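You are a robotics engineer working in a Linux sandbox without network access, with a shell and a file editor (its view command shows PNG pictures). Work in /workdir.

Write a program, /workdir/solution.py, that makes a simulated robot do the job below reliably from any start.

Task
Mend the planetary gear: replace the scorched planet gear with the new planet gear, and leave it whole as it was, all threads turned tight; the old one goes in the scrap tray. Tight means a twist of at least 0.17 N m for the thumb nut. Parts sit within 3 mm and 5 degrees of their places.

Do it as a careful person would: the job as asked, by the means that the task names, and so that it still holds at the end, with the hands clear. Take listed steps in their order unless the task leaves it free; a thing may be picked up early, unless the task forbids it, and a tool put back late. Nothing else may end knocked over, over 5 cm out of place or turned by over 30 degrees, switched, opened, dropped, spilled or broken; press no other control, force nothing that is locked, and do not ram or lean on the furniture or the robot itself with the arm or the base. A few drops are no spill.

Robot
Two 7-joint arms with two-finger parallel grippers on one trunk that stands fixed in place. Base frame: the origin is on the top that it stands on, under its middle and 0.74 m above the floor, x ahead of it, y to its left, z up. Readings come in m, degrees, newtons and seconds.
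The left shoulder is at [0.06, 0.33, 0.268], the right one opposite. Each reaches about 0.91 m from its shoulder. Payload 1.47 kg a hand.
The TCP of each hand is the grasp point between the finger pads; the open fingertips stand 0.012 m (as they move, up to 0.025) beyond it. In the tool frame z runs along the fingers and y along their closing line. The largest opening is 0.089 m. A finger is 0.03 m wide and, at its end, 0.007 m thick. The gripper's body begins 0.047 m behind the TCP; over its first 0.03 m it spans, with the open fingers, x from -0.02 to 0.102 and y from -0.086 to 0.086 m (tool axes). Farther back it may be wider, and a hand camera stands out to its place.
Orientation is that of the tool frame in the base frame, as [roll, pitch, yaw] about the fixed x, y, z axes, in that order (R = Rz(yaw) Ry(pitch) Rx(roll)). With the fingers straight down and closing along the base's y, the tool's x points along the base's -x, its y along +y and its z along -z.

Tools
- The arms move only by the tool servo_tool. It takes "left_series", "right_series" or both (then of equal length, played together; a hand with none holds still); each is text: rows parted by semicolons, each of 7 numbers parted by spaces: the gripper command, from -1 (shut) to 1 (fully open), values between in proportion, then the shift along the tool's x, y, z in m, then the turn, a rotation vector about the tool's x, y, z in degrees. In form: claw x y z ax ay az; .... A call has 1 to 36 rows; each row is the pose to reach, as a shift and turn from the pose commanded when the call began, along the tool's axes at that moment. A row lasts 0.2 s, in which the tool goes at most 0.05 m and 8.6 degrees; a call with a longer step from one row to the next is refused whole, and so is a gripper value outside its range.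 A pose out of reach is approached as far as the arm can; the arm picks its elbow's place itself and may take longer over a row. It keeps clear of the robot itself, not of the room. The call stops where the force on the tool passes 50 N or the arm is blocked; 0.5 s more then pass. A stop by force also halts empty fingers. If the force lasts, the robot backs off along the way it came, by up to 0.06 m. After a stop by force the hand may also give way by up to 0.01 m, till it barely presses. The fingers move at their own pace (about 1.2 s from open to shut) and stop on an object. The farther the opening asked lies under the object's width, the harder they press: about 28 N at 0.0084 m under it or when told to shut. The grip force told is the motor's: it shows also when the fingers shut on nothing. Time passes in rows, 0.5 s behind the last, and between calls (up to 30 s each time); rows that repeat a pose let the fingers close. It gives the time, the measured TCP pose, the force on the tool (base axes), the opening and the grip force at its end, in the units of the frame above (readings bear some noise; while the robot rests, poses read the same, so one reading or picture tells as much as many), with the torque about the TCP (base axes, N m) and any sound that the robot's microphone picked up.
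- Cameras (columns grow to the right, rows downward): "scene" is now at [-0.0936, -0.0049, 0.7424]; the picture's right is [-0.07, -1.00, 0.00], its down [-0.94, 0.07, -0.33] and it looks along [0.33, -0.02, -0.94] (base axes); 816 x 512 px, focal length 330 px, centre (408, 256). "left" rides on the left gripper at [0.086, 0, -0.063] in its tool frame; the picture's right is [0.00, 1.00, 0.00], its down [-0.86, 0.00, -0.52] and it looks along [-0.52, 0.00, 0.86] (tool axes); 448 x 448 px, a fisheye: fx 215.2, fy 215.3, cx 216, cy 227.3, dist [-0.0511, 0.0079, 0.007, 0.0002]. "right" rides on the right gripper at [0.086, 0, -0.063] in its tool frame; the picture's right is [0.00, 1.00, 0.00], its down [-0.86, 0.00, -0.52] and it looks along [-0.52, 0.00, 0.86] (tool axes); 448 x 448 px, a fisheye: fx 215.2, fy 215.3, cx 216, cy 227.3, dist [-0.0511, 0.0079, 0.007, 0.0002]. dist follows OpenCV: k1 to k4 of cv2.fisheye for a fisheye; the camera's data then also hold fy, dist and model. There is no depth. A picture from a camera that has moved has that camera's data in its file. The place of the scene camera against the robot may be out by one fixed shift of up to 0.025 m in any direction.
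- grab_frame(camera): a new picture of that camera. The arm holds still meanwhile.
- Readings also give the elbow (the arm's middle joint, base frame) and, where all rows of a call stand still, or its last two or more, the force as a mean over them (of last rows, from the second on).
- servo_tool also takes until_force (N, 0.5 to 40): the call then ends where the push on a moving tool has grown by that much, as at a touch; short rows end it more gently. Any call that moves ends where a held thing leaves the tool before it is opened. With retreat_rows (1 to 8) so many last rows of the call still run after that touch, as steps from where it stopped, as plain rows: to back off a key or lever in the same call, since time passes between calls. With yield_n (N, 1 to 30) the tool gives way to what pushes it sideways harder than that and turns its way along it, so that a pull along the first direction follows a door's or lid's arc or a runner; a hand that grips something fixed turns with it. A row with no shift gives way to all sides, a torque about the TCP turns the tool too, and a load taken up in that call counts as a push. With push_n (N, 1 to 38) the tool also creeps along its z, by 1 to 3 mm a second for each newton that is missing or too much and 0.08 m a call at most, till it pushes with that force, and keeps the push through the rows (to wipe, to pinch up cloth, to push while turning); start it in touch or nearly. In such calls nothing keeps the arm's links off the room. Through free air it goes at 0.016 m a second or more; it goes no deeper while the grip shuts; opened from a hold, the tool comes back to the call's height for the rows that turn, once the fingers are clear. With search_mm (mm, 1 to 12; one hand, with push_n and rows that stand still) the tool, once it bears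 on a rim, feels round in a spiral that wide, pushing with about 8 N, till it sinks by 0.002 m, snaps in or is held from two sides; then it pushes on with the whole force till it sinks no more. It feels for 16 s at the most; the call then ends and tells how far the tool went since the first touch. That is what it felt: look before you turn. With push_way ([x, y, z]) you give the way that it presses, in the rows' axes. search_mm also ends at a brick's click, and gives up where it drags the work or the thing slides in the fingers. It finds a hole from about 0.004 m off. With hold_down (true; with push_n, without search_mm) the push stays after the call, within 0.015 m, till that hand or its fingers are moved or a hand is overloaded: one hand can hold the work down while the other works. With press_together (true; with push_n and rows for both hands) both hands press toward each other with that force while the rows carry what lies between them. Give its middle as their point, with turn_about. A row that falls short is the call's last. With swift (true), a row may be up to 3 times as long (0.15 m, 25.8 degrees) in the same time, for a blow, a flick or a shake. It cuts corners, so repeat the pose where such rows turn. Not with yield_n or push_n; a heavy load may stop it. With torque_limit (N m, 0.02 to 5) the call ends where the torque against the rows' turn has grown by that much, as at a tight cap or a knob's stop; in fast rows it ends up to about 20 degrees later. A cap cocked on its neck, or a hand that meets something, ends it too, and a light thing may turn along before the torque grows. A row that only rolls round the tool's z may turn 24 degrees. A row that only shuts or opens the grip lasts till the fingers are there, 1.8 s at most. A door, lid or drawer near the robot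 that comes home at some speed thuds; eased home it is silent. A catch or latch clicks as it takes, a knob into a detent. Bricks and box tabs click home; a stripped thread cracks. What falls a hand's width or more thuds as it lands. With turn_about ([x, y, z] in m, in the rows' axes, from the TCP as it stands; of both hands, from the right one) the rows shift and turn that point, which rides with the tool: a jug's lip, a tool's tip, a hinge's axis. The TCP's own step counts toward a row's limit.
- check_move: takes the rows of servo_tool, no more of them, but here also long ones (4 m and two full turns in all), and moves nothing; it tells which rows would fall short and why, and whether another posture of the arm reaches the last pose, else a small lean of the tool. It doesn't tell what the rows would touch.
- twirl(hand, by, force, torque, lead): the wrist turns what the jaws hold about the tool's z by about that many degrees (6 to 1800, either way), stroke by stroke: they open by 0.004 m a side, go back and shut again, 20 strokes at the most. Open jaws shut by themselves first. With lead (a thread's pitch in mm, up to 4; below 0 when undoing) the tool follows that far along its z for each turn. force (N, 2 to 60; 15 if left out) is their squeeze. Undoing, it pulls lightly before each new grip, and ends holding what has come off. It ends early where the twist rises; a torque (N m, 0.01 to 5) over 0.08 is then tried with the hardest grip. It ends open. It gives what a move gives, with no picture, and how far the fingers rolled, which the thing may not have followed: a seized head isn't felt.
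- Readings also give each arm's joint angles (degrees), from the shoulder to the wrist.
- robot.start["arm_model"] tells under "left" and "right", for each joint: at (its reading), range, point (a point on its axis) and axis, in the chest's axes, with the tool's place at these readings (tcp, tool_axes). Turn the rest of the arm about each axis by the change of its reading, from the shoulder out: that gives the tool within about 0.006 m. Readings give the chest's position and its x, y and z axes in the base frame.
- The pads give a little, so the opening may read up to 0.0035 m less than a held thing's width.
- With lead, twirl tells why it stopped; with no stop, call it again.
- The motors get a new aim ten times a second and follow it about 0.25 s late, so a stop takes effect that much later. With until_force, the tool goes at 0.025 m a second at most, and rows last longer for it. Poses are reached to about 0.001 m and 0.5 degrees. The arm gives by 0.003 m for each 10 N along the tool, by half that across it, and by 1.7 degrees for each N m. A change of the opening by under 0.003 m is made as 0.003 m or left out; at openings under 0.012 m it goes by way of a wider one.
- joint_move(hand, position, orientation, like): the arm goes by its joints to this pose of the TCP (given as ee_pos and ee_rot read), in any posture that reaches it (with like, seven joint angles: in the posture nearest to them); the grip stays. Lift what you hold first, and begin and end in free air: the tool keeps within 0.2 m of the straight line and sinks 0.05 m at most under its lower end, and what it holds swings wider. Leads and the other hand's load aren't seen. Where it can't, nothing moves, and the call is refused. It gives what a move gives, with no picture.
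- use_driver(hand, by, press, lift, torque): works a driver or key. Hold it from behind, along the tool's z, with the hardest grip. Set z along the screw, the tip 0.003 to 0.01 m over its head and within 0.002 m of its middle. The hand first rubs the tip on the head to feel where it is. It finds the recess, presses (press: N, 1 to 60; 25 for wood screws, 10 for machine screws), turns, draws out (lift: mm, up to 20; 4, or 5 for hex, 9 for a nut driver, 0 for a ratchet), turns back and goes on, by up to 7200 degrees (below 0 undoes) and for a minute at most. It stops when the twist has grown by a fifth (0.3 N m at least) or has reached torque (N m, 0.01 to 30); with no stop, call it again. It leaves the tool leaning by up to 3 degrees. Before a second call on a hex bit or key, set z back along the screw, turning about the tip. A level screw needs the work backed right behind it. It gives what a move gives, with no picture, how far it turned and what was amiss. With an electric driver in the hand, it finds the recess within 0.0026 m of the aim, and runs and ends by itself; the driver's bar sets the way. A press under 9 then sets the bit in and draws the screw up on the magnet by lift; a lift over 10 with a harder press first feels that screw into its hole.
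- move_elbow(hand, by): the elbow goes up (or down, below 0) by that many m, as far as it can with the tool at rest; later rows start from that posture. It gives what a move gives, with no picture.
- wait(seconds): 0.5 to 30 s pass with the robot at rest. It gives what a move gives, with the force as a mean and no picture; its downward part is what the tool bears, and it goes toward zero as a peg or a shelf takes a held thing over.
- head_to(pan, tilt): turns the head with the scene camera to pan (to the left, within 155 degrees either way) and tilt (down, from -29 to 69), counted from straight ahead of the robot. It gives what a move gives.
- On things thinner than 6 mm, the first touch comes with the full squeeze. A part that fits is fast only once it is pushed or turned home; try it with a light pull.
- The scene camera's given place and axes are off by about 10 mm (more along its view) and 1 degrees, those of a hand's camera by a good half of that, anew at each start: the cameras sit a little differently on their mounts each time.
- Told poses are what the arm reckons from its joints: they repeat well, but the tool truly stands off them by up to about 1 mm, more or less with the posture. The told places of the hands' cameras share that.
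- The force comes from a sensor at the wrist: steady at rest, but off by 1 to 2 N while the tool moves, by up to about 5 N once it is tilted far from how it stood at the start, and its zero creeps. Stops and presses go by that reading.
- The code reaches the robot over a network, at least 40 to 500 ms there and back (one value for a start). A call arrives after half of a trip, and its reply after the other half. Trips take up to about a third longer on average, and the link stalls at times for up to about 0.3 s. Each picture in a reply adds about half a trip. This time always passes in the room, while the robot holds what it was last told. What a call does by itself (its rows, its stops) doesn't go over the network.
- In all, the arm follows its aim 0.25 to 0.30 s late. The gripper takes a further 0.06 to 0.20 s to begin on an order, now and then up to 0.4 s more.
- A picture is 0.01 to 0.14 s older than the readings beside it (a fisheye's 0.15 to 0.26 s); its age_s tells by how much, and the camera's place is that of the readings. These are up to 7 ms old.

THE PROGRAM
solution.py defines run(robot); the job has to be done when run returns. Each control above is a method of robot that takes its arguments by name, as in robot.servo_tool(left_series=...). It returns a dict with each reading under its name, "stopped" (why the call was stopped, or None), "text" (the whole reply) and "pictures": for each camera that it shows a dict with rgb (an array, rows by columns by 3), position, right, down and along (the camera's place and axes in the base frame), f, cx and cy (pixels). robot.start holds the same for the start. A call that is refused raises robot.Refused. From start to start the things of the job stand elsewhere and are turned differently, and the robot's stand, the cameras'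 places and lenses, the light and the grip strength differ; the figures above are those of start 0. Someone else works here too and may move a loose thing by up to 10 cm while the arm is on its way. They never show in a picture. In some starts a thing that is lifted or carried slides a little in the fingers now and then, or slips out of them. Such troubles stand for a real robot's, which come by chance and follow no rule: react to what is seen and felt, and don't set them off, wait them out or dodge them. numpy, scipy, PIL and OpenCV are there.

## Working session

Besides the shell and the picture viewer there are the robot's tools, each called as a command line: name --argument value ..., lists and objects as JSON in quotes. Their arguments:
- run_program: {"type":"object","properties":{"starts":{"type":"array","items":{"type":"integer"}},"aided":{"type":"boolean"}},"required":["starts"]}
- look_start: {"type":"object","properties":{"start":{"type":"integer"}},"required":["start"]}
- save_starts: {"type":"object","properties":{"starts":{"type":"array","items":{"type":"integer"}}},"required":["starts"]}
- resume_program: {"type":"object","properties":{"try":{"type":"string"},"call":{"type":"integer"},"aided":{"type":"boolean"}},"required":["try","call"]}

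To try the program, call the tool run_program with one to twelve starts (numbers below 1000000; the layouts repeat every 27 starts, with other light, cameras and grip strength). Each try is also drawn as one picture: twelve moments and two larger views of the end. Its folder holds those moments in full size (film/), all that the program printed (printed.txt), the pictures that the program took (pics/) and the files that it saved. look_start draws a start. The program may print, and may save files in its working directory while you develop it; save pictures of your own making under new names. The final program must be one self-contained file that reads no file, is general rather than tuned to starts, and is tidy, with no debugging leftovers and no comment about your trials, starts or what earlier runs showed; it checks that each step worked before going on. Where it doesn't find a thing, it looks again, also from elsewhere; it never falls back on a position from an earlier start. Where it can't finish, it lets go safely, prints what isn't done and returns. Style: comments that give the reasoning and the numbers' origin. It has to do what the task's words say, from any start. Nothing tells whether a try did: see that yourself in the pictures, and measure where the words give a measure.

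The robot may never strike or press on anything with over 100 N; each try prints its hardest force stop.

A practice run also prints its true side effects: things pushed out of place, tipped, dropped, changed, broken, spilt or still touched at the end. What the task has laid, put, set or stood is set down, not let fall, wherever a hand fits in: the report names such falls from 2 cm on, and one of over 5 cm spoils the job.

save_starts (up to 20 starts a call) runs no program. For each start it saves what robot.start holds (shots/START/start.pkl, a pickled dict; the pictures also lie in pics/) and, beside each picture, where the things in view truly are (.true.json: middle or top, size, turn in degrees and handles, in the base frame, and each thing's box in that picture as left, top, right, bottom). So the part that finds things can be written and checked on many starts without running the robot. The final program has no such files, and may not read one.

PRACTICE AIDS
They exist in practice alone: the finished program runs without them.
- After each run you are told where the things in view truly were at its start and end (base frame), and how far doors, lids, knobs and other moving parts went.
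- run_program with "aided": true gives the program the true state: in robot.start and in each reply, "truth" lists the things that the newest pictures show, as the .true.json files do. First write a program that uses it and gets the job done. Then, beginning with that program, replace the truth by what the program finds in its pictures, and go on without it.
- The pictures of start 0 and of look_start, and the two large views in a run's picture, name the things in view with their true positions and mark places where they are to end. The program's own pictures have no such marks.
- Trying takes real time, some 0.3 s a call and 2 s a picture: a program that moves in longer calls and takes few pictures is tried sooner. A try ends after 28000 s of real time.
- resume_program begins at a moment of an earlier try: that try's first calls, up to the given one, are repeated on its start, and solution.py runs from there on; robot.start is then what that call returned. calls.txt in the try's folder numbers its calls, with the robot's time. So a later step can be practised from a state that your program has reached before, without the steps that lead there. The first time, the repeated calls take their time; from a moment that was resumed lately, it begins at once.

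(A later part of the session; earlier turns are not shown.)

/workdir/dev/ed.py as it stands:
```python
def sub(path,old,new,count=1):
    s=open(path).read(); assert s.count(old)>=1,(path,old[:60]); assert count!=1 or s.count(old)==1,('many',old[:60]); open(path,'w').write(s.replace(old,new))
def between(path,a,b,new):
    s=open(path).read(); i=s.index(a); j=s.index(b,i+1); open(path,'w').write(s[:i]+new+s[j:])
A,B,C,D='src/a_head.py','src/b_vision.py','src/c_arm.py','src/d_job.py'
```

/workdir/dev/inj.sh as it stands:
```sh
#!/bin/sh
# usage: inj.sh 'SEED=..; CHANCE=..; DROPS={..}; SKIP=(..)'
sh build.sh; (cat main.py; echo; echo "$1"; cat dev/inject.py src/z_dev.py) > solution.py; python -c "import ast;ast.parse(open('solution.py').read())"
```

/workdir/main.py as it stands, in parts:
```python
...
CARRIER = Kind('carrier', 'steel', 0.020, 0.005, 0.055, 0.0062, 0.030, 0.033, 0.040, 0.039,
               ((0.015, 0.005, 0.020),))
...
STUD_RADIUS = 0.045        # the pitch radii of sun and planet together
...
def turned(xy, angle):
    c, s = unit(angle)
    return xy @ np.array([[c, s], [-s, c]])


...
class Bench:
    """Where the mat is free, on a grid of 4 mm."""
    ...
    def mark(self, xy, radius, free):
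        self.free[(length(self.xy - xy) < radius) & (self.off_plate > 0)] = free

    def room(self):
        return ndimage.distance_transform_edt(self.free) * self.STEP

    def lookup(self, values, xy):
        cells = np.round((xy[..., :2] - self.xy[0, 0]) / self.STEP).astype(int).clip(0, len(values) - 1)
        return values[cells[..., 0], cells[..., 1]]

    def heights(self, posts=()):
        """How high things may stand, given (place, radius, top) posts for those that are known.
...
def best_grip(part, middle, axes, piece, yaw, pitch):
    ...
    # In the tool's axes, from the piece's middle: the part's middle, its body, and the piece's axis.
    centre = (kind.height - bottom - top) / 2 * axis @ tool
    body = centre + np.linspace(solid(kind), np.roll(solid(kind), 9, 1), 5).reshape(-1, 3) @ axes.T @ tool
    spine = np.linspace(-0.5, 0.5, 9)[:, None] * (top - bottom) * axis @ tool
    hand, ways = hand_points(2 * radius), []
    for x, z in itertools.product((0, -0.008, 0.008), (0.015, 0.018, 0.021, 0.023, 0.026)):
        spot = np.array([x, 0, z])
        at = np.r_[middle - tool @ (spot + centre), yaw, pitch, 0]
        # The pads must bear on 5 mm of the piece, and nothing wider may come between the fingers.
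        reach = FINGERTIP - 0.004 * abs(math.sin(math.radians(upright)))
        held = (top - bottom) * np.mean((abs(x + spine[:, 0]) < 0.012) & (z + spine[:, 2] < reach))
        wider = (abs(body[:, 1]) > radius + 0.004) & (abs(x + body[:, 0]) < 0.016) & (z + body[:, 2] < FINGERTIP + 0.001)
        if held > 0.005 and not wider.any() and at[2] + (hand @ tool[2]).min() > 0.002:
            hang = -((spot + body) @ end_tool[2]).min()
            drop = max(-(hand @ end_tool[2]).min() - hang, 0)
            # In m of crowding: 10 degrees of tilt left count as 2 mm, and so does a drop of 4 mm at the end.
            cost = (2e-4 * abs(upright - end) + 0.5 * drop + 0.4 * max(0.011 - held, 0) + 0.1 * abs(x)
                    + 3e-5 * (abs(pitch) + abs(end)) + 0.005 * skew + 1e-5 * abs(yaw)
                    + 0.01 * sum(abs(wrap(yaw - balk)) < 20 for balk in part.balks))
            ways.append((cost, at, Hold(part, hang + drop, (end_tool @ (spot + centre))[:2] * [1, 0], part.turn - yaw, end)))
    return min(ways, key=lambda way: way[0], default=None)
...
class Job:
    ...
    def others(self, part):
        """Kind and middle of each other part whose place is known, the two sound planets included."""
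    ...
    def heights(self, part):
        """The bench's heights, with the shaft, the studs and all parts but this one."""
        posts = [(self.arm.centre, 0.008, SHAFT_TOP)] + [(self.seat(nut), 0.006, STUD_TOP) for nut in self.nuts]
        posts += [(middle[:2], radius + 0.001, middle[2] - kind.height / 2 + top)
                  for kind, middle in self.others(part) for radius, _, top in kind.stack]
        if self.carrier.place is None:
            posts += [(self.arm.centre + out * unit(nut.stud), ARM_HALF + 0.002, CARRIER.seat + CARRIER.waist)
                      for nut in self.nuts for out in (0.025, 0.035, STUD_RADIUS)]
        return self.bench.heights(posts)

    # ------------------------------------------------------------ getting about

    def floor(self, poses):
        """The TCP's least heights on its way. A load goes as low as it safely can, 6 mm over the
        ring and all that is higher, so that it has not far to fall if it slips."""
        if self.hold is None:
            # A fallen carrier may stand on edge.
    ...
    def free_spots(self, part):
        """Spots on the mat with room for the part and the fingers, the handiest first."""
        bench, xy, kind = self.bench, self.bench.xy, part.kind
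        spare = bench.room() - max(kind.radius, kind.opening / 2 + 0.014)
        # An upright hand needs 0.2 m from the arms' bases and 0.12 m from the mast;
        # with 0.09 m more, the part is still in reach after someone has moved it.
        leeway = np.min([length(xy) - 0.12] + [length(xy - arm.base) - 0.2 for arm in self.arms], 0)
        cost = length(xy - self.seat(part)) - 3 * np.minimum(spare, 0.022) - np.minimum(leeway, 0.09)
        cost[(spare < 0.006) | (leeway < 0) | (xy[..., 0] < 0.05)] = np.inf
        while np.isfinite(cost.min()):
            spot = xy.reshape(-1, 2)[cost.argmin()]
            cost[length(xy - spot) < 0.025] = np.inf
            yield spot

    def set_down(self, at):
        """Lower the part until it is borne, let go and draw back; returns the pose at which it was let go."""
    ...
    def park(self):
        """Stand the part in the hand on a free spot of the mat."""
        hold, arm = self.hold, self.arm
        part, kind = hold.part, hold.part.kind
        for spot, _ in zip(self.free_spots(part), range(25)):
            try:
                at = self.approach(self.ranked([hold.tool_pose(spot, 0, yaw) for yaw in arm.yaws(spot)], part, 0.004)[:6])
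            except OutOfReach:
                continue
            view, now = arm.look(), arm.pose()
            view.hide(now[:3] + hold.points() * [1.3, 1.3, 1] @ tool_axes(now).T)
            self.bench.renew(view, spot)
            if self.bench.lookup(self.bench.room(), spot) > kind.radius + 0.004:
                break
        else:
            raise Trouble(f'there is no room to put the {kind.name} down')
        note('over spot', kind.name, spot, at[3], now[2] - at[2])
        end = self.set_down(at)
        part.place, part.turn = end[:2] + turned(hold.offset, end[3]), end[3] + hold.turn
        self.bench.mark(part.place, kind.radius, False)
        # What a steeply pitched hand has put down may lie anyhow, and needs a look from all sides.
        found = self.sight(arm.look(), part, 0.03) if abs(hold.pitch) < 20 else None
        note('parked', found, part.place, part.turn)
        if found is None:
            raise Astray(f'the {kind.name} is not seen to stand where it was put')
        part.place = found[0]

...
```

run_program --starts '[0,4,13,25]' --aided true

```text
start 0: the program ran to its end; ended at 919 s after 573 calls; force stops 0; side effects: none; picture: runs/023_start0/film.png
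truly, at the start (base frame, m): ring gear middle [0.145, -0.035, 0.022], turned -180.0 degrees; planet gear middle [0.1, -0.035, 0.026], turned -170.0 degrees; planet gear middle [0.168, -0.074, 0.026], turned -50.0 degrees; planet gear middle [0.268, 0.085, 0.012], turned 5.0 degrees; sun gear middle [0.145, -0.035, 0.045], turned -180.0 degrees; planet carrier middle [0.134, -0.035, 0.049], turned 90.0 degrees; thumb nut middle [0.1, -0.035, 0.056], turned 90.0 degrees; thumb nut middle [0.167, -0.074, 0.056], turned 90.0 degrees; thumb nut middle [0.168, 0.004, 0.056], turned 90.0 degrees; hand wheel middle [0.145, -0.035, 0.078], turned -180.0 degrees; scorched planet gear middle [0.167, 0.004, 0.026], turned 70.0 degrees; scrap top [0.22, 0.24, 0.004], turned 90.0 degrees; scrap tray middle [0.22, 0.24, 0.012], turned 90.0 degrees
truly, at the end (base frame, m): ring gear middle [0.145, -0.035, 0.022], turned -180.0 degrees; planet gear middle [0.1, -0.035, 0.026], turned -170.0 degrees; planet gear middle [0.167, -0.074, 0.026], turned -50.0 degrees; planet gear middle [0.168, 0.004, 0.026], turned -50.0 degrees; sun gear middle [0.145, -0.035, 0.045], turned -180.0 degrees; planet carrier middle [0.151, -0.044, 0.049], turned -150.0 degrees; thumb nut middle [0.285, -0.103, 0.011], turned 85.0 degrees; thumb nut middle [0.265, -0.158, 0.011], turned 149.0 degrees; thumb nut middle [0.208, 0.125, 0.01], turned 160.0 degrees; hand wheel middle [0.297, -0.035, 0.014], turned -180.0 degrees; scorched planet gear middle [0.217, 0.241, 0.016], turned 119.0 degrees; scrap top [0.22, 0.24, 0.004], turned 90.0 degrees; wheel middle [0.206, -0.86, 0.025], turned 180.0 degrees; spacer middle [0.195, -0.79, 0.027], turned 90.0 degrees; wheel chock middle [0.205, -0.86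, 0.004], turned 90.0 degrees; gear motor middle [0.285, -0.857, 0.01], turned -90.0 degrees
The planetary gear is mended.

start 4: the program ran to its end; ended at 569 s after 306 calls; force stops 0; side effects: none; picture: runs/023_start4/film.png
truly, at the start (base frame, m): ring gear middle [0.155, 0.035, 0.022], turned 0.0 degrees; planet gear middle [0.2, 0.035, 0.026], turned 10.0 degrees; planet gear middle [0.133, 0.074, 0.026], turned 130.0 degrees; planet gear middle [0.097, -0.091, 0.012], turned -69.0 degrees; sun gear middle [0.155, 0.035, 0.045], turned 0.0 degrees; planet carrier middle [0.166, 0.035, 0.049], turned -90.0 degrees; thumb nut middle [0.2, 0.035, 0.056], turned -90.0 degrees; thumb nut middle [0.133, 0.074, 0.056], turned -90.0 degrees; thumb nut middle [0.132, -0.004, 0.056], turned -90.0 degrees; hand wheel middle [0.155, 0.035, 0.078], turned 0.0 degrees; scorched planet gear middle [0.132, -0.004, 0.026], turned -110.0 degrees; scrap top [0.104, -0.211, 0.004], turned -169.0 degrees; leaflet middle [0.436, 0.068, 0.133], turned -106.0 degrees; scrap tray middle [0.104, -0.211, 0.012], turned -169.0 degrees
truly, at the end (base frame, m): ring gear middle [0.156, 0.035, 0.022], turned 0.0 degrees; bronze bush middle [0.2, 0.035, 0.026], turned -89.0 degrees; planet gear middle [0.2, 0.034, 0.026], turned 11.0 degrees; planet gear middle [0.133, 0.074, 0.026], turned 129.0 degrees; planet gear middle [0.097, -0.091, 0.012], turned -69.0 degrees; sun gear middle [0.155, 0.035, 0.045], turned -1.0 degrees; planet carrier middle [0.216, -0.136, 0.018], turned 164.0 degrees; thumb nut middle [0.287, 0.047, 0.011], turned -30.0 degrees; thumb nut middle [0.292, 0.1, 0.011], turned 40.0 degrees; thumb nut middle [0.174, -0.1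, 0.011], turned -5.0 degrees; hand wheel middle [0.299, 0.154, 0.014], turned 0.0 degrees; scorched planet gear middle [0.132, -0.004, 0.026], turned -109.0 degrees; scrap top [0.104, -0.211, 0.004], turned -169.0 degrees; leaflet middle [0.418, -0.935, 0.133], turned -90.0 degrees; vacuum gauge middle [0.21, -0.81, 0.018], turned -90.0 degrees; wheel middle [0.095, 0.86, 0.025], turned 0.0 degrees
Giving up: the hand met something on its way down
Not done: take off the carrier, scrap the scorched planet, fit the new planet, fit the carrier, fit the thumb nut, fit the thumb nut, fit the thumb nut, fit the hand wheel

start 13: the program ran to its end; ended at 734 s after 387 calls; force stops 0; side effects: none; picture: runs/023_start13/film.png
truly, at the start (base frame, m): ring gear middle [0.155, 0.035, 0.022], turned 0.0 degrees; planet gear middle [0.2, 0.035, 0.026], turned 10.0 degrees; planet gear middle [0.133, 0.074, 0.026], turned 130.0 degrees; planet gear middle [0.089, 0.176, 0.012], turned -176.0 degrees; sun gear middle [0.155, 0.035, 0.045], turned 0.0 degrees; planet carrier middle [0.166, 0.035, 0.049], turned -90.0 degrees; thumb nut middle [0.2, 0.035, 0.056], turned -90.0 degrees; thumb nut middle [0.133, 0.074, 0.056], turned -90.0 degrees; thumb nut middle [0.132, -0.004, 0.056], turned -90.0 degrees; hand wheel middle [0.155, 0.035, 0.078], turned 0.0 degrees; scorched planet gear middle [0.132, -0.004, 0.026], turned -110.0 degrees; scrap top [0.116, -0.14, 0.004], turned 150.0 degrees; leaflet middle [0.463, 0.063, 0.133], turned -90.0 degrees; scrap tray middle [0.116, -0.14, 0.012], turned 150.0 degrees
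truly, at the end (base frame, m): ring gear middle [0.155, 0.035, 0.022], turned 0.0 degrees; planet gear middle [0.2, 0.035, 0.026], turned 10.0 degrees; planet gear middle [0.133, 0.074, 0.026], turned 130.0 degrees; bronze bush middle [0.132, -0.004, 0.026], turned -90.0 degrees; planet gear middle [0.089, 0.176, 0.012], turned -176.0 degrees; sun gear middle [0.155, 0.035, 0.045], turned 0.0 degrees; planet carrier middle [0.309, -0.084, 0.01], turned -44.0 degrees; thumb nut middle [0.301, 0.077, 0.011], turned -75.0 degrees; thumb nut middle [0.291, 0.143, 0.011], turned -30.0 degrees; thumb nut middle [0.232, -0.105, 0.011], turned -29.0 degrees; hand wheel middle [0.307, 0.015, 0.014], turned 0.0 degrees; scorched planet gear middle [0.291, 0.102, 0.025], turned 159.0 degrees; scrap top [0.113, -0.15, 0.004], turned 152.0 degrees; leaflet middle [0.418, -0.935, 0.133], turned -90.0 degrees; vacuum gauge middle [0.21, -0.81, 0.018], turned -90.0 degrees; motor driver middle [0.255, 0.855, 0.011], turned -90.0 degrees
Giving up: the hand met something on its way down
Not done: scrap the scorched planet, fit the new planet, fit the carrier, fit the thumb nut, fit the thumb nut, fit the thumb nut, fit the hand wheel

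start 25: the program ran to its end; ended at 629 s after 350 calls; force stops 0; side effects: none; picture: runs/023_start25/film.png
truly, at the start (base frame, m): ring gear middle [0.145, -0.035, 0.022], turned -180.0 degrees; planet gear middle [0.1, -0.035, 0.026], turned -170.0 degrees; planet gear middle [0.168, -0.074, 0.026], turned -50.0 degrees; planet gear middle [0.131, 0.118, 0.012], turned -82.0 degrees; sun gear middle [0.145, -0.035, 0.045], turned -180.0 degrees; planet carrier middle [0.134, -0.035, 0.049], turned 90.0 degrees; thumb nut middle [0.1, -0.035, 0.056], turned 90.0 degrees; thumb nut middle [0.167, -0.074, 0.056], turned 90.0 degrees; thumb nut middle [0.168, 0.004, 0.056], turned 90.0 degrees; hand wheel middle [0.145, -0.035, 0.078], turned -180.0 degrees; scorched planet gear middle [0.167, 0.004, 0.026], turned 70.0 degrees; scrap top [0.22, 0.24, 0.004], turned 90.0 degrees; scrap tray middle [0.22, 0.24, 0.012], turned 90.0 degrees
truly, at the end (base frame, m): ring gear middle [0.145, -0.035, 0.022], turned 180.0 degrees; planet gear middle [0.1, -0.035, 0.026], turned -170.0 degrees; planet gear middle [0.168, -0.074, 0.026], turned -50.0 degrees; planet gear middle [0.168, 0.003, 0.026], turned -29.0 degrees; sun gear middle [0.145, -0.035, 0.045], turned 179.0 degrees; planet carrier middle [0.134, -0.035, 0.049], turned 90.0 degrees; thumb nut middle [0.284, -0.108, 0.011], turned 147.0 degrees; thumb nut middle [0.297, -0.167, 0.011], turned 154.0 degrees; thumb nut middle [0.286, 0.033, 0.011], turned 63.0 degrees; hand wheel middle [0.337, 0.017, 0.014], turned -168.0 degrees; scorched planet gear middle [0.217, 0.24, 0.016], turned 51.0 degrees; scrap top [0.22, 0.24, 0.004], turned 90.0 degrees; wheel middle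 [0.206, -0.86, 0.025], turned 180.0 degrees; spacer middle [0.195, -0.79, 0.027], turned 90.0 degrees; wheel chock middle [0.205, -0.86, 0.004], turned 90.0 degrees; gear motor middle [0.285, -0.857, 0.01], turned -90.0 degrees
The planetary gear is mended.
```

```bash
cd /workdir; cat > dev/rsum.sh <<'E'
#!/bin/sh
for d in runs/$1; do echo "== $d"; grep -E "INJECT|MISHAP|CRASH|REFUSED|STOPPED|moved|FALLEN|TRUE|grip \[|thud|lying" $d/log.txt | grep -v -E "torque (against|grew)" | sed -E 's/0\.([0-9]{3})[0-9]/.\1/g' | cut -c1-150 | head -${2:-60}; done
E
sh dev/rsum.sh '023_start[04]' 42
```

```text
== runs/023_start0
 452s c226 p28 INJECT scorched planet 6 18 [.187 .087 .082 38.8 -.039 .000]
 456s c228 p28 MISHAP scorched planet Astray('the fingers are empty')
 473s c244 p32 lying scorched planet [.190 .083 .013] [.090 .083 1.0] .890 .629
 473s c244 p32 TRUE (([.190 .084 .012], 0))
 473s c244 p32 FALLEN scorched planet [.190 .083 .013] [.090 .083 1.0]
 477s c246 p32 grip [.190 .084 .042 67.5 .000 .000] .042 [.002 .000] 6.4122 .024
 484s c250 p32 INJECT scorched planet 3 16 [.207 .071 .080 45.0 1.3 .015]
 488s c252 p32 MISHAP scorched planet Astray('the fingers are empty')
 506s c268 p36 lying scorched planet [.208 .079 .018] [.090 .240 1.0] .793 .594
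 506s c268 p36 TRUE (([.208 .079 .018], 15))
 506s c268 p36 FALLEN scorched planet [.208 .079 .018] [.090 .240 1.0]
 513s c270 p36 grip [.206 .085 .049 -67.5 12.0 .000] .047 [.000 -.000] 1.0058 .024
 580s c327 p47 INJECT new planet 7 10 [.189 .022 .101 51.7 -.007 -.019]
 584s c329 p47 MISHAP new planet Astray('the fingers are empty')
 602s c343 p50 lying new planet [.206 .038 .035] [.239 .328 0.9] 1.2677 .573
 618s c356 p53 lying new planet [.206 .038 .036] [.239 .328 0.9] 1.1808 .666
 618s c356 p53 TRUE (([.206 .038 .035], 29))
 618s c356 p53 FALLEN new planet [.206 .038 .036] [.239 .328 0.9]
 622s c358 p53 grip [.212 .047 .060 56.2 -25.0 .000] .039 [-.000 .000] -1.0326 .024
 657s c386 p58 INJECT new planet 8 17 [.226 .016 .078 -3.8 .004 -.030]
 662s c388 p58 MISHAP new planet Astray('the fingers are empty')
 677s c402 p61 lying new planet [.254 .025 .020] [.254 -.044 1.0] .974 .560
 694s c415 p64 lying new planet [.255 .025 .020] [.247 -.084 1.0] 1.1935 .632
 694s c415 p64 TRUE (([.254 .026 .019], 18))
 694s c415 p64 FALLEN new planet [.255 .025 .020] [.247 -.084 1.0]
 700s c417 p64 grip [.261 .024 .048 -11.2 -12.0 .000] .041 [.001 .000] 3.0267 .024
 767s c471 p73 INJECT carrier 7 13 [.131 .033 .115 -34.9 -.027 -.000]
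 771s c473 p73 MISHAP carrier Astray('the fingers are empty')
 784s c487 p76 lying carrier [.130 .078 .020] [.070 .176 1.0] 1.2586 .786
 805s c500 p79 lying carrier [.130 .078 .020] [.083 .090 1.0] 1.3292 .810
 805s c500 p79 TRUE (([.129 .088 .017], 9))
 805s c500 p79 FALLEN carrier [.130 .078 .020] [.083 .090 1.0]
 811s c502 p79 grip [.131 .082 .043 78.8 -12.0 .000] .036 [-.002 .000] -5.9483 .030
 822s c507 p79 INJECT carrier 18 23 [.260 .099 .073 -59.3 -7.1 -.015]
 827s c509 p79 MISHAP carrier Astray('the fingers are empty')
 842s c523 p82 lying carrier [.258 .101 .014] [.000 .000 1.0] 1.3206 .834
 842s c523 p82 TRUE (([.265 .093 .010], 0))
 842s c523 p82 FALLEN carrier [.258 .101 .014] [.000 .000 1.0]
 852s c525 p82 grip [.258 .101 .037 .000 .000 .000] .033 [.000 .000] .000 .030
== runs/023_start4
 435s c207 p25 INJECT carrier 2 14 [.163 .058 .114 -.054 .035 .043]
 439s c209 p25 MISHAP carrier Astray('the fingers are empty')
 454s c223 p28 lying carrier [.164 .067 .052] [.499 0.6 0.6] .804 .426
 454s c223 p28 TRUE (([.176 .070 .048], 50))
 454s c223 p28 FALLEN carrier [.164 .067 .052] [.499 0.6 0.6]
 462s c225 p28 grip [.171 .077 .074 56.2 -25.0 .000] .035 [.011 .000] 28.4587 .030
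 471s c230 p28 INJECT carrier 13 16 [.206 -.095 .082 -31.5 21.3 .015]
 476s c232 p28 MISHAP carrier Astray('the fingers are empty')
 491s c246 p31 lying carrier [.235 -.090 .010] [.000 .000 1.0] 1.1290 .822
 491s c246 p31 TRUE (([.237 -.101 .010], 0))
 491s c246 p31 FALLEN carrier [.235 -.090 .010] [.000 .000 1.0]
 500s c248 p31 grip [.235 -.090 .033 .000 .000 .000] .033 [.000 .000] .000 .030
 514s c256 p32 MISHAP carrier Trouble('the hand met something on its way down')
 520s c261 p33 MISHAP carrier Trouble('the hand met something on its way down')
 524s c266 p34 MISHAP carrier Trouble('the hand met something on its way down')
 529s c271 p35 MISHAP carrier Trouble('the hand met something on its way down')
 534s c276 p36 MISHAP carrier Trouble('the hand met something on its way down')
 539s c281 p37 MISHAP carrier Trouble('the hand met something on its way down')
 543s c286 p38 MISHAP carrier Trouble('the hand met something on its way down')
 548s c291 p39 MISHAP carrier Trouble('the hand met something on its way down')
 553s c296 p40 MISHAP carrier Trouble('the hand met something on its way down')
 558s c301 p41 MISHAP carrier Trouble('the hand met something on its way down')
```

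```bash
cd /workdir && sh dev/rsum.sh '023_start13' 40;  sh dev/rsum.sh '023_start25' 30
```

```text
== runs/023_start13
 456s c204 p25 INJECT carrier 5 15 [.207 -.006 .114 8.0 -.052 .024]
 461s c206 p25 MISHAP carrier Astray('the fingers are empty')
 479s c220 p28 lying carrier [.212 -.006 .045] [.256 -.169 1.0] 1.3341 .679
 479s c220 p28 TRUE (([.222 -.005 .041], 11))
 479s c220 p28 FALLEN carrier [.212 -.006 .045] [.256 -.169 1.0]
 488s c222 p28 grip [.216 -.009 .067 -45.0 -12.0 .000] .036 [.002 -.000] 5.5330 .030
 497s c226 p28 INJECT carrier 3 10 [.244 -.034 .085 -30.0 -6.2 .000]
 501s c228 p28 MISHAP carrier Astray('the fingers are empty')
 518s c242 p31 lying carrier [.251 -.039 .024] [.431 -.049 0.9] 1.3359 .843
 518s c242 p31 TRUE (([.259 -.031 .020], 23))
 518s c242 p31 FALLEN carrier [.251 -.039 .024] [.431 -.049 0.9]
 526s c244 p31 grip [.261 -.039 .045 .000 -25.0 .000] .036 [.000 .000] .574 .030
 561s c266 p34 INJECT scorched planet 4 11 [.127 -.059 .079 35.9 -.030 .024]
 565s c268 p34 MISHAP scorched planet Astray('the fingers are empty')
 585s c284 p38 lying scorched planet [.125 -.066 .022] [.030 -.246 1.0] 1.0475 .656
 585s c284 p38 TRUE (([.125 -.067 .021], 25))
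 585s c284 p38 FALLEN scorched planet [.125 -.066 .022] [.030 -.246 1.0]
 590s c286 p38 grip [.122 -.072 .053 56.2 12.0 .000] .047 [.000 .000] 1.0554 .024
 598s c290 p38 INJECT scorched planet 1 11 [.131 -.074 .086 48.3 10.9 -.092]
 602s c292 p38 MISHAP scorched planet Astray('the fingers are empty')
 623s c308 p42 lying scorched planet [.144 -.075 .020] [.135 -.159 1.0] 1.0082 .667
 623s c308 p42 TRUE (([.144 -.077 .019], 17))
 623s c308 p42 FALLEN scorched planet [.144 -.075 .020] [.135 -.159 1.0]
 629s c310 p42 grip [.150 -.076 .051 .000 -12.0 .000] .047 [-.001 .000] -4.0893 .024
 635s c312 p42 STOPPED servo_tool stopped in row 1 (right hand): the held thing left the tool; the commanded pose is now the measured one
 635s c312 p42 MISHAP scorched planet Astray('the fingers are empty')
 654s c328 p46 lying scorched planet [.139 -.080 .018] [.054 -.087 1.0] .973 .632
 654s c328 p46 TRUE (([.139 -.082 .018], 15))
 654s c328 p46 FALLEN scorched planet [.139 -.080 .018] [.054 -.087 1.0]
 659s c330 p46 grip [.139 -.081 .047 67.5 .000 .000] .042 [-.001 .000] -3.4530 .024
 679s c342 p48 MISHAP scorched planet Trouble('the hand met something on its way down')
 684s c347 p49 MISHAP scorched planet Trouble('the hand met something on its way down')
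 690s c352 p50 MISHAP scorched planet Trouble('the hand met something on its way down')
 695s c357 p51 MISHAP scorched planet Trouble('the hand met something on its way down')
 700s c362 p52 MISHAP scorched planet Trouble('the hand met something on its way down')
 705s c367 p53 MISHAP scorched planet Trouble('the hand met something on its way down')
 711s c372 p54 MISHAP scorched planet Trouble('the hand met something on its way down')
 716s c377 p55 MISHAP scorched planet Trouble('the hand met something on its way down')
 722s c382 p56 MISHAP scorched planet Trouble('the hand met something on its way down')
== runs/023_start25
 465s c227 p28 INJECT scorched planet 6 18 [.186 .088 .082 38.9 .033 .078]
 469s c229 p28 MISHAP scorched planet Astray('the fingers are empty')
 488s c245 p32 lying scorched planet [.184 .099 .012] [.000 -.087 1.0] .811 .594
 488s c245 p32 TRUE (([.185 .100 .012], 0))
 488s c245 p32 FALLEN scorched planet [.184 .099 .012] [.000 -.087 1.0]
 493s c247 p32 grip [.184 .099 .041 .000 .000 .000] .042 [.000 .000] .000 .024
```

```bash
cd /workdir && python - <<'E'
import sys; sys.path.insert(0,'dev')
from ed import *
sub(C,'''    def room(self):
        return ndimage.distance_transform_edt(self.free) * self.STEP

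''','')
sub(D,'''        posts += [(middle[:2], radius + 0.001, middle[2] - kind.height / 2 + top)
                  for kind, middle in self.others(part) for radius, _, top in kind.stack]
        if self.carrier.place is None:
''','''        posts += [(middle[:2], radius + 0.001, middle[2] - kind.height / 2 + top)
                  for kind, middle in self.others(part) for radius, _, top in kind.stack]
        if self.carrier.place is None:
''')
sub(D,'''                      for nut in self.nuts for out in (0.025, 0.035, STUD_RADIUS)]
        return self.bench.heights(posts)
''','''                      for nut in self.nuts for out in (0.025, 0.035, STUD_RADIUS)]
        elif part is not self.carrier:
            posts.append((self.carrier.place, CARRIER.radius, CARRIER.waist))
        return self.bench.heights(posts)

    def room(self, part):
        """How far each place on the bench is from anything but this part."""
        return ndimage.distance_transform_edt(self.heights(part) == 0) * Bench.STEP
''')
sub(D,"        bench, xy, kind = self.bench, self.bench.xy, part.kind\n        spare = bench.room() -","        xy, kind = self.bench.xy, part.kind\n        spare = self.room(part) -")
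sub(D,"self.bench.lookup(self.bench.room(), spot)","self.bench.lookup(self.room(part), spot)")
sub(D,'''        end = self.set_down(at)
        part.place, part.turn = end[:2] + turned(hold.offset, end[3]), end[3] + hold.turn
        self.bench.mark(part.place, kind.radius, False)
''','''        # Should something unseen be in the way, the next try goes elsewhere.
        self.bench.mark(spot, 0.015, False)
        end = self.set_down(at)
        part.place, part.turn = end[:2] + turned(hold.offset, end[3]), end[3] + hold.turn
''')
sub(D,"The pads must bear on 5 mm","The pads must bear on 6 mm"); sub(D,"if held > 0.005 and","if held > 0.006 and")
E
sh dev/inj.sh "SEED=2; CHANCE=0.5; DROPS={'thumb nut':3,'hand wheel':2}; SKIP=('thumb nut','carrier','new planet','hand wheel')"
```

```text
(no output)
```

run_program --starts '[5,8,17,24]' --aided true

```text
start 5: the program ran to its end; ended at 964 s after 611 calls; force stops 1, the hardest at 50 N; side effects: none; picture: runs/024_start5/film.png
truly, at the start (base frame, m): ring gear middle [0.145, -0.085, 0.022], turned -180.0 degrees; planet gear middle [0.1, -0.085, 0.026], turned -170.0 degrees; planet gear middle [0.168, -0.124, 0.026], turned -50.0 degrees; planet gear middle [0.18, 0.079, 0.012], turned 97.0 degrees; sun gear middle [0.145, -0.085, 0.045], turned -180.0 degrees; planet carrier middle [0.134, -0.085, 0.049], turned 90.0 degrees; thumb nut middle [0.1, -0.085, 0.056], turned 90.0 degrees; thumb nut middle [0.167, -0.124, 0.056], turned 90.0 degrees; thumb nut middle [0.168, -0.046, 0.056], turned 90.0 degrees; hand wheel middle [0.145, -0.085, 0.078], turned -180.0 degrees; scorched planet gear middle [0.167, -0.046, 0.026], turned 70.0 degrees; scrap top [0.22, 0.19, 0.004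], turned 90.0 degrees; scrap tray middle [0.22, 0.19, 0.012], turned 90.0 degrees
truly, at the end (base frame, m): ring gear middle [0.145, -0.085, 0.022], turned -180.0 degrees; planet gear middle [0.1, -0.085, 0.026], turned -170.0 degrees; planet gear middle [0.168, -0.124, 0.026], turned -50.0 degrees; planet gear middle [0.18, 0.079, 0.012], turned 97.0 degrees; sun gear middle [0.145, -0.085, 0.045], turned -180.0 degrees; planet carrier middle [0.134, -0.085, 0.049], turned 90.0 degrees; thumb nut middle [0.253, 0.052, 0.011], turned 128.0 degrees; thumb nut middle [0.199, -0.136, 0.041], turned -152.0 degrees; thumb nut middle [0.285, -0.009, 0.011], turned 150.0 degrees; hand wheel middle [0.301, -0.085, 0.014], turned 180.0 degrees; scorched planet gear middle [0.167, -0.046, 0.026], turned 70.0 degrees; scrap top [0.22, 0.19, 0.004], turned 90.0 degrees; wheel middle [0.206, -0.91, 0.025], turned 180.0 degrees; spacer middle [0.195, -0.84, 0.027], turned 90.0 degrees; spacer middle [0.195, -0.8, 0.027], turned 90.0 degrees; spacer middle [0.195, -0.76, 0.027], turned 90.0 degrees
Giving up: the thumb nut is nowhere to be seen
Not done: take off the thumb nut, take off the carrier, scrap the scorched planet, fit the new planet, fit the carrier, fit the thumb nut, fit the thumb nut, fit the thumb nut, fit the hand wheel

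start 8: the program ran to its end; ended at 600 s after 460 calls; force stops 0; side effects: none; picture: runs/024_start8/film.png
truly, at the start (base frame, m): ring gear middle [0.155, 0.035, 0.022], turned 0.0 degrees; planet gear middle [0.2, 0.035, 0.026], turned 10.0 degrees; planet gear middle [0.132, 0.074, 0.026], turned 130.0 degrees; planet gear middle [0.182, -0.222, 0.012], turned 122.0 degrees; sun gear middle [0.155, 0.035, 0.045], turned 0.0 degrees; planet carrier middle [0.166, 0.035, 0.049], turned -90.0 degrees; thumb nut middle [0.2, 0.035, 0.056], turned -90.0 degrees; thumb nut middle [0.133, 0.074, 0.056], turned -90.0 degrees; thumb nut middle [0.132, -0.004, 0.056], turned -90.0 degrees; hand wheel middle [0.155, 0.035, 0.078], turned 0.0 degrees; scorched planet gear middle [0.133, -0.004, 0.026], turned -110.0 degrees; scrap top [0.015, -0.151, 0.004], turned 177.0 degrees; leaflet middle [0.368, 0.099, 0.133], turned -88.0 degrees
truly, at the end (base frame, m): ring gear middle [0.155, 0.035, 0.022], turned 0.0 degrees; planet gear middle [0.2, 0.035, 0.026], turned 10.0 degrees; planet gear middle [0.132, 0.074, 0.026], turned 130.0 degrees; planet gear middle [0.182, -0.222, 0.012], turned 122.0 degrees; sun gear middle [0.155, 0.035, 0.045], turned 0.0 degrees; planet carrier middle [0.166, 0.035, 0.049], turned -90.0 degrees; thumb nut middle [0.2, 0.035, 0.056], turned -90.0 degrees; thumb nut middle [0.133, 0.074, 0.056], turned -90.0 degrees; thumb nut middle [0.185, -0.081, 0.011], turned -110.0 degrees; hand wheel middle [0.156, -0.101, 0.014], turned 5.0 degrees; scorched planet gear middle [0.133, -0.004, 0.026], turned -110.0 degrees; scrap top [0.015, -0.151, 0.004], turned 177.0 degrees; leaflet middle [0.419, -0.935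, 0.133], turned -90.0 degrees; vacuum gauge middle [0.21, -0.81, 0.018], turned -90.0 degrees; wheel middle [0.094, 0.86, 0.025], turned 0.0 degrees; spacer middle [0.105, 0.79, 0.027], turned -90.0 degrees
Giving up: the thumb nut is nowhere to be seen
Not done: take off the thumb nut, take off the thumb nut, take off the thumb nut, take off the carrier, scrap the scorched planet, fit the new planet, fit the carrier, fit the thumb nut, fit the thumb nut, fit the thumb nut, fit the hand wheel

start 17: the program ran to its end; ended at 1066 s after 630 calls; force stops 0; side effects: none; picture: runs/024_start17/film.png
truly, at the start (base frame, m): ring gear middle [0.155, 0.035, 0.022], turned 0.0 degrees; planet gear middle [0.2, 0.035, 0.026], turned 10.0 degrees; planet gear middle [0.133, 0.074, 0.026], turned 130.0 degrees; planet gear middle [0.149, -0.116, 0.012], turned 21.0 degrees; sun gear middle [0.155, 0.035, 0.045], turned 0.0 degrees; planet carrier middle [0.166, 0.035, 0.049], turned -90.0 degrees; thumb nut middle [0.2, 0.035, 0.056], turned -90.0 degrees; thumb nut middle [0.133, 0.074, 0.056], turned -90.0 degrees; thumb nut middle [0.132, -0.004, 0.056], turned -90.0 degrees; hand wheel middle [0.155, 0.035, 0.078], turned 0.0 degrees; scorched planet gear middle [0.132, -0.004, 0.026], turned -110.0 degrees; scrap top [0.042, -0.148, 0.004], turned 97.0 degrees; leaflet middle [0.445, 0.158, 0.133], turned -71.0 degrees
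truly, at the end (base frame, m): ring gear middle [0.155, 0.035, 0.022], turned 0.0 degrees; bronze bush middle [0.2, 0.035, 0.025], turned -90.0 degrees; planet gear middle [0.2, 0.035, 0.026], turned 10.0 degrees; bronze bush middle [0.133, 0.074, 0.026], turned -91.0 degrees; planet gear middle [0.133, 0.074, 0.026], turned 129.0 degrees; bronze bush middle [0.132, -0.004, 0.026], turned -90.0 degrees; planet gear middle [0.149, -0.116, 0.012], turned 20.0 degrees; sun gear middle [0.155, 0.035, 0.045], turned 0.0 degrees; planet carrier middle [0.323, -0.125, 0.01], turned -90.0 degrees; thumb nut middle [0.292, -0.037, 0.011], turned 165.0 degrees; thumb nut middle [0.294, 0.123, 0.011], turned -72.0 degrees; thumb nut middle [0.224, -0.105, 0.011], turned 39.0 degrees; hand wheel middle [0.3, 0.037, 0.014], turned -10.0 degrees; scorched planet gear middle [0.039, -0.148, 0.016], turned -169.0 degrees; scrap top [0.042, -0.148, 0.004], turned 97.0 degrees; leaflet middle [0.418, -0.935, 0.133], turned -90.0 degrees
The planetary gear is mended.

start 24: the program ran to its end; ended at 330 s after 579 calls; force stops 0; side effects: none; picture: runs/024_start24/film.png
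truly, at the start (base frame, m): ring gear middle [0.145, -0.035, 0.022], turned -180.0 degrees; planet gear middle [0.1, -0.035, 0.026], turned -170.0 degrees; planet gear middle [0.168, -0.074, 0.026], turned -50.0 degrees; planet gear middle [0.309, 0.117, 0.012], turned -142.0 degrees; sun gear middle [0.145, -0.035, 0.045], turned -180.0 degrees; planet carrier middle [0.134, -0.035, 0.049], turned 90.0 degrees; thumb nut middle [0.1, -0.035, 0.056], turned 90.0 degrees; thumb nut middle [0.167, -0.074, 0.056], turned 90.0 degrees; thumb nut middle [0.168, 0.004, 0.056], turned 90.0 degrees; hand wheel middle [0.145, -0.035, 0.078], turned -180.0 degrees; scorched planet gear middle [0.167, 0.004, 0.026], turned 70.0 degrees; scrap top [0.22, 0.24, 0.004], turned 90.0 degrees; scrap tray middle [0.22, 0.24, 0.012], turned 90.0 degrees
truly, at the end (base frame, m): ring gear middle [0.145, -0.035, 0.022], turned 180.0 degrees; planet gear middle [0.1, -0.035, 0.026], turned -170.0 degrees; planet gear middle [0.168, -0.074, 0.026], turned -50.0 degrees; planet gear middle [0.309, 0.117, 0.012], turned -142.0 degrees; sun gear middle [0.145, -0.035, 0.045], turned -180.0 degrees; planet carrier middle [0.134, -0.035, 0.049], turned 90.0 degrees; thumb nut middle [0.1, -0.035, 0.056], turned 90.0 degrees; thumb nut middle [0.167, -0.074, 0.056], turned 90.0 degrees; thumb nut middle [0.283, 0.085, 0.011], turned -59.0 degrees; hand wheel middle [0.298, -0.035, 0.014], turned -179.0 degrees; scorched planet gear middle [0.167, 0.004, 0.026], turned 70.0 degrees; scrap top [0.22, 0.24, 0.004], turned 90.0 degrees; wheel middle [0.206, -0.86, 0.025], turned 180.0 degrees; spacer middle [0.195, -0.79, 0.027], turned 90.0 degrees; wheel chock middle [0.205, -0.86,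 0.004], turned 90.0 degrees; gear motor middle [0.285, -0.857, 0.01], turned -90.0 degrees
Giving up: the fingers are empty
Not done: take off the thumb nut, take off the thumb nut, take off the thumb nut, take off the carrier, scrap the scorched planet, fit the new planet, fit the carrier, fit the thumb nut, fit the thumb nut, fit the thumb nut, fit the hand wheel
```

```bash
cd /workdir; sed -i 's/|thud|lying"/|thud$2"/; s/head -${2:-60}/head -${3:-60}/' dev/rsum.sh; sh dev/rsum.sh '024_start[58]' '' 40; sh dev/rsum.sh '024_start24' '' 22
```

```text
== runs/024_start5
 439s c182 p22 INJECT thumb nut 2 10 [.203 -.137 .091 50.0 -.022 -.038]
 441s c183 p22 STOPPED servo_tool stopped in row 6 (right hand): the force on the tool passed its limit at 50 N (the readings are from after the stop)
 443s c184 p22 MISHAP thumb nut Astray('the fingers are empty')
 510s c227 p31 TRUE (([.199 -.136 .041], 0))
 510s c227 p31 MISHAP thumb nut Trouble('the arm fell short of its aim')
 573s c268 p40 TRUE (([.199 -.136 .041], 0))
 573s c268 p40 MISHAP thumb nut Trouble('the arm fell short of its aim')
 952s c607 p91 TRUE (([.199 -.136 .041], 0))
== runs/024_start8
  67s c61 p13 INJECT hand wheel 10 13 [.209 -.093 .071 -.000 -.006 .006]
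  72s c63 p13 MISHAP hand wheel Astray('the fingers are empty')
  87s c77 p16 TRUE (([.208 -.103 .017], 58))
  87s c77 p16 FALLEN hand wheel [.208 -.101 .016] [-.000 -0.8 0.6]
  93s c79 p16 grip [.208 -.107 .035 -78.8 .000 .000] .032 [.010 .000] 5.000 .039
 103s c84 p16 INJECT hand wheel 14 18 [.138 -.111 .073 23.2 41.2 .007]
 108s c86 p16 MISHAP hand wheel Astray('the fingers are empty')
 124s c100 p19 TRUE (([.133 -.137 .017], 58))
 124s c100 p19 FALLEN hand wheel [.134 -.136 .016] [-0.8 -.289 0.6]
 128s c102 p19 grip [.120 -.142 .032 22.5 38.0 .000] .035 [-.004 -.000] -16.3589 .039
 142s c110 p20 MISHAP hand wheel Trouble('the hand met something on its way down')
 256s c154 p23 INJECT thumb nut 7 10 [.208 -.081 .068 14.3 -.019 .006]
 260s c156 p23 MISHAP thumb nut Astray('the fingers are empty')
 588s c456 p80 TRUE (([.185 -.081 .011], 90))
== runs/024_start24
 177s c102 p16 INJECT thumb nut 1 11 [.179 .007 .092 64.4 .038 -.019]
 180s c104 p16 MISHAP thumb nut Astray('the fingers are empty')
 213s c131 p22 TRUE (([.264 .043 .011], 90))
 213s c131 p22 FALLEN thumb nut [.264 .042 .011] [-0.9 -.316 -.159]
 218s c133 p22 grip [.259 .041 .028 191.2 .000 .000] .027 [.010 -.000] 5.000 .022
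 239s c152 p23 MISHAP thumb nut Astray('the thumb nut is not seen to stand where it was put')
 247s c158 p23 TRUE (([.285 .047 .011], 90))
 247s c158 p23 MISHAP thumb nut Trouble('the arm fell short of its aim')
 248s c160 p23 MISHAP thumb nut Trouble('the arm fell short of its aim')
 250s c162 p23 MISHAP thumb nut Trouble('the arm fell short of its aim')
 252s c164 p23 MISHAP thumb nut Trouble('the arm fell short of its aim')
 253s c166 p23 MISHAP thumb nut Trouble('the arm fell short of its aim')
 255s c168 p23 MISHAP thumb nut Trouble('the arm fell short of its aim')
 256s c170 p23 MISHAP thumb nut Trouble('the arm fell short of its aim')
 258s c172 p23 MISHAP thumb nut Trouble('the arm fell short of its aim')
 291s c541 p23 TRUE (([.285 .047 .011], 90))
 291s c541 p23 MISHAP thumb nut Trouble('the arm fell short of its aim')
 303s c555 p26 TRUE (([.285 .047 .011], 90))
 303s c555 p26 FALLEN thumb nut [.285 .047 .011] [-.168 1.0 .011]
 307s c565 p26 grip [.283 .056 .031 101.2 -12.0 .000] .030 [.013 .000] 5.000 .022
 314s c573 p26 INJECT thumb nut 2 9 [.283 .047 .075 98.4 3.5 .031]
 318s c575 p26 MISHAP thumb nut Astray('the fingers are empty')
```

```bash
cd /workdir && cat build.sh && wc -l src/*.py && cat src/a_head.py
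```

```text
cat src/a_head.py src/b_vision.py src/c_arm.py src/d_job.py > main.py
cat main.py src/z_dev.py > solution.py
python -c "import ast;ast.parse(open('solution.py').read())"
  129 src/a_head.py
  434 src/b_vision.py
  267 src/c_arm.py
  802 src/d_job.py
   62 src/z_dev.py
 1694 total
"""Replace the scorched planet of a planetary gear.

The hand wheel, the three thumb nuts and the carrier come off and are stood on the mat, the
scorched planet goes into the scrap tray, and the new planet and the rest go on in reverse order.
The fits leave about 0.5 mm of play while the hand camera sits up to 10 mm off its told place, so
the camera is first calibrated on the ring gear. Every loose part is looked for afresh before it
is gripped, and every fit is checked by the height at which the part comes to rest.

Lengths are in m and angles in degrees, in the base frame. The top of the bench is z = 0.
"""
import contextlib
import functools
import itertools
import math
from dataclasses import dataclass, field, replace

import cv2
import numpy as np
from scipy import ndimage
from scipy.optimize import least_squares
from scipy.spatial.transform import Rotation


@dataclass(frozen=True, eq=False)
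class Kind:
    """The measures of one kind of part; heights count from its foot."""
    name: str
    colour: str     # the mask of View.masks that shows it
    height: float   # of its top face
    waist: float    # height of its widest outline
    radius: float   # of that outline
    bore: float     # radius of the hole in its top face, 0 where there is none
    width: float    # across the place where the fingers take it
    hang: float     # TCP height for the grip: the fingertips end 0.025 below, clear of what is wider
    opening: float  # of the fingers on their way down round it
    seat: float     # height of its foot in the assembled gear
    stack: tuple    # its round pieces: radius, bottom and top of each


WHEEL = Kind('hand wheel', 'red', 0.027, 0.022, 0.0195, 0, 0.039, 0.035, 0.055, 0.064,
             ((0.010, 0, 0.015), (0.0195, 0.015, 0.027)))
NUT = Kind('thumb nut', 'black', 0.022, 0.016, 0.0115, 0.0029, 0.0227, 0.0325, 0.032, 0.045,
           ((0.0063, 0, 0.010), (0.0114, 0.010, 0.022)))
CARRIER = Kind('carrier', 'steel', 0.020, 0.005, 0.055, 0.0062, 0.030, 0.033, 0.040, 0.039,
               ((0.015, 0.005, 0.020),))
NEW = Kind('new planet', 'white', 0.024, 0.011, 0.023, 0.0069, 0.0238, 0.0422, 0.034, 0.014,
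           ((0.0235, 0, 0.012), (0.012, 0.012, 0.024)))
OLD = replace(NEW, name='scorched planet', colour='brown')

# The gear has module 2.5 mm, with 18 teeth on sun and planets and so 54 on the ring.
TEETH, RING_TEETH = 18, 54
STUD_RADIUS = 0.045        # the pitch radii of sun and planet together
RING_PITCH_RADIUS = 0.0675
RING_RADIUS = 0.0792       # the outer edge of its blue top face, as pictures show it
RING_TOP = 0.030
TOOTH_TOP = 0.012          # above a planet's foot
ARM_HALF = 0.010           # half the width of a carrier's arm
PLATE_HALF, PLATE_TOP = 0.09, 0.013
STUD_TOP = 0.0535
SHAFT_TOP = 0.076
LEAD = 0.001               # M6, right-handed
TRAY_HALF = np.array([0.060, 0.0475])
TRAY_RIM, TRAY_FLOOR = 0.024, 0.004

TRAVEL = 0.125             # TCP height at which the fingertips clear the whole gear by 9 mm
FINGERTIP = 0.025          # beyond the TCP, with the fingers half shut
GIVE = 0.0003              # of the arm along the tool, for each newton
SHUT = 0.0
WIDE = 0.089
UP = np.array([0, 0, 1., 0, 0, 0])
TURN = np.array([0, 0, 0, 1., 0, 0])


class Trouble(Exception):
    """A step did not work out."""


class OutOfReach(Trouble):
    """The arm at work can't get there; the other one may."""


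class Astray(Trouble):
    """The part is not where it should be: it has left the fingers, or fallen over."""


class Lost(Exception):
    """The part is not to be found; trying again is of no use."""


def wrap(angle, period=360):
    return (angle + period / 2) % period - period / 2


def unit(angle):
    angle = np.radians(angle)
    return np.stack([np.cos(angle), np.sin(angle)], -1)


def azimuth(vector):
    return math.degrees(math.atan2(vector[1], vector[0]))


def turned(xy, angle):
    c, s = unit(angle)
    return xy @ np.array([[c, s], [-s, c]])


def length(vector):
    return np.linalg.norm(vector, axis=-1)


def grid(centre, half, step):
    """The points of a square patch, as an array of rows by columns by 2."""
    ticks = np.arange(-round(half / step), round(half / step) + 1) * step
    return np.stack(np.meshgrid(centre[0] + ticks, centre[1] + ticks, indexing='ij'), -1)


def pose(xy, z, yaw, pitch=0, lean=0):
    """A tool pose. With no pitch and lean the fingers point down; yaw is the camera's side."""
    return np.array([xy[0], xy[1], z, yaw, pitch, lean], float)


FINGERS_DOWN = np.diag([1., -1, -1])


def tool_axes(at):
    return FINGERS_DOWN @ Rotation.from_euler('ZYX', at[3:] * [-1, 1, 1], degrees=True).as_matrix()
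```

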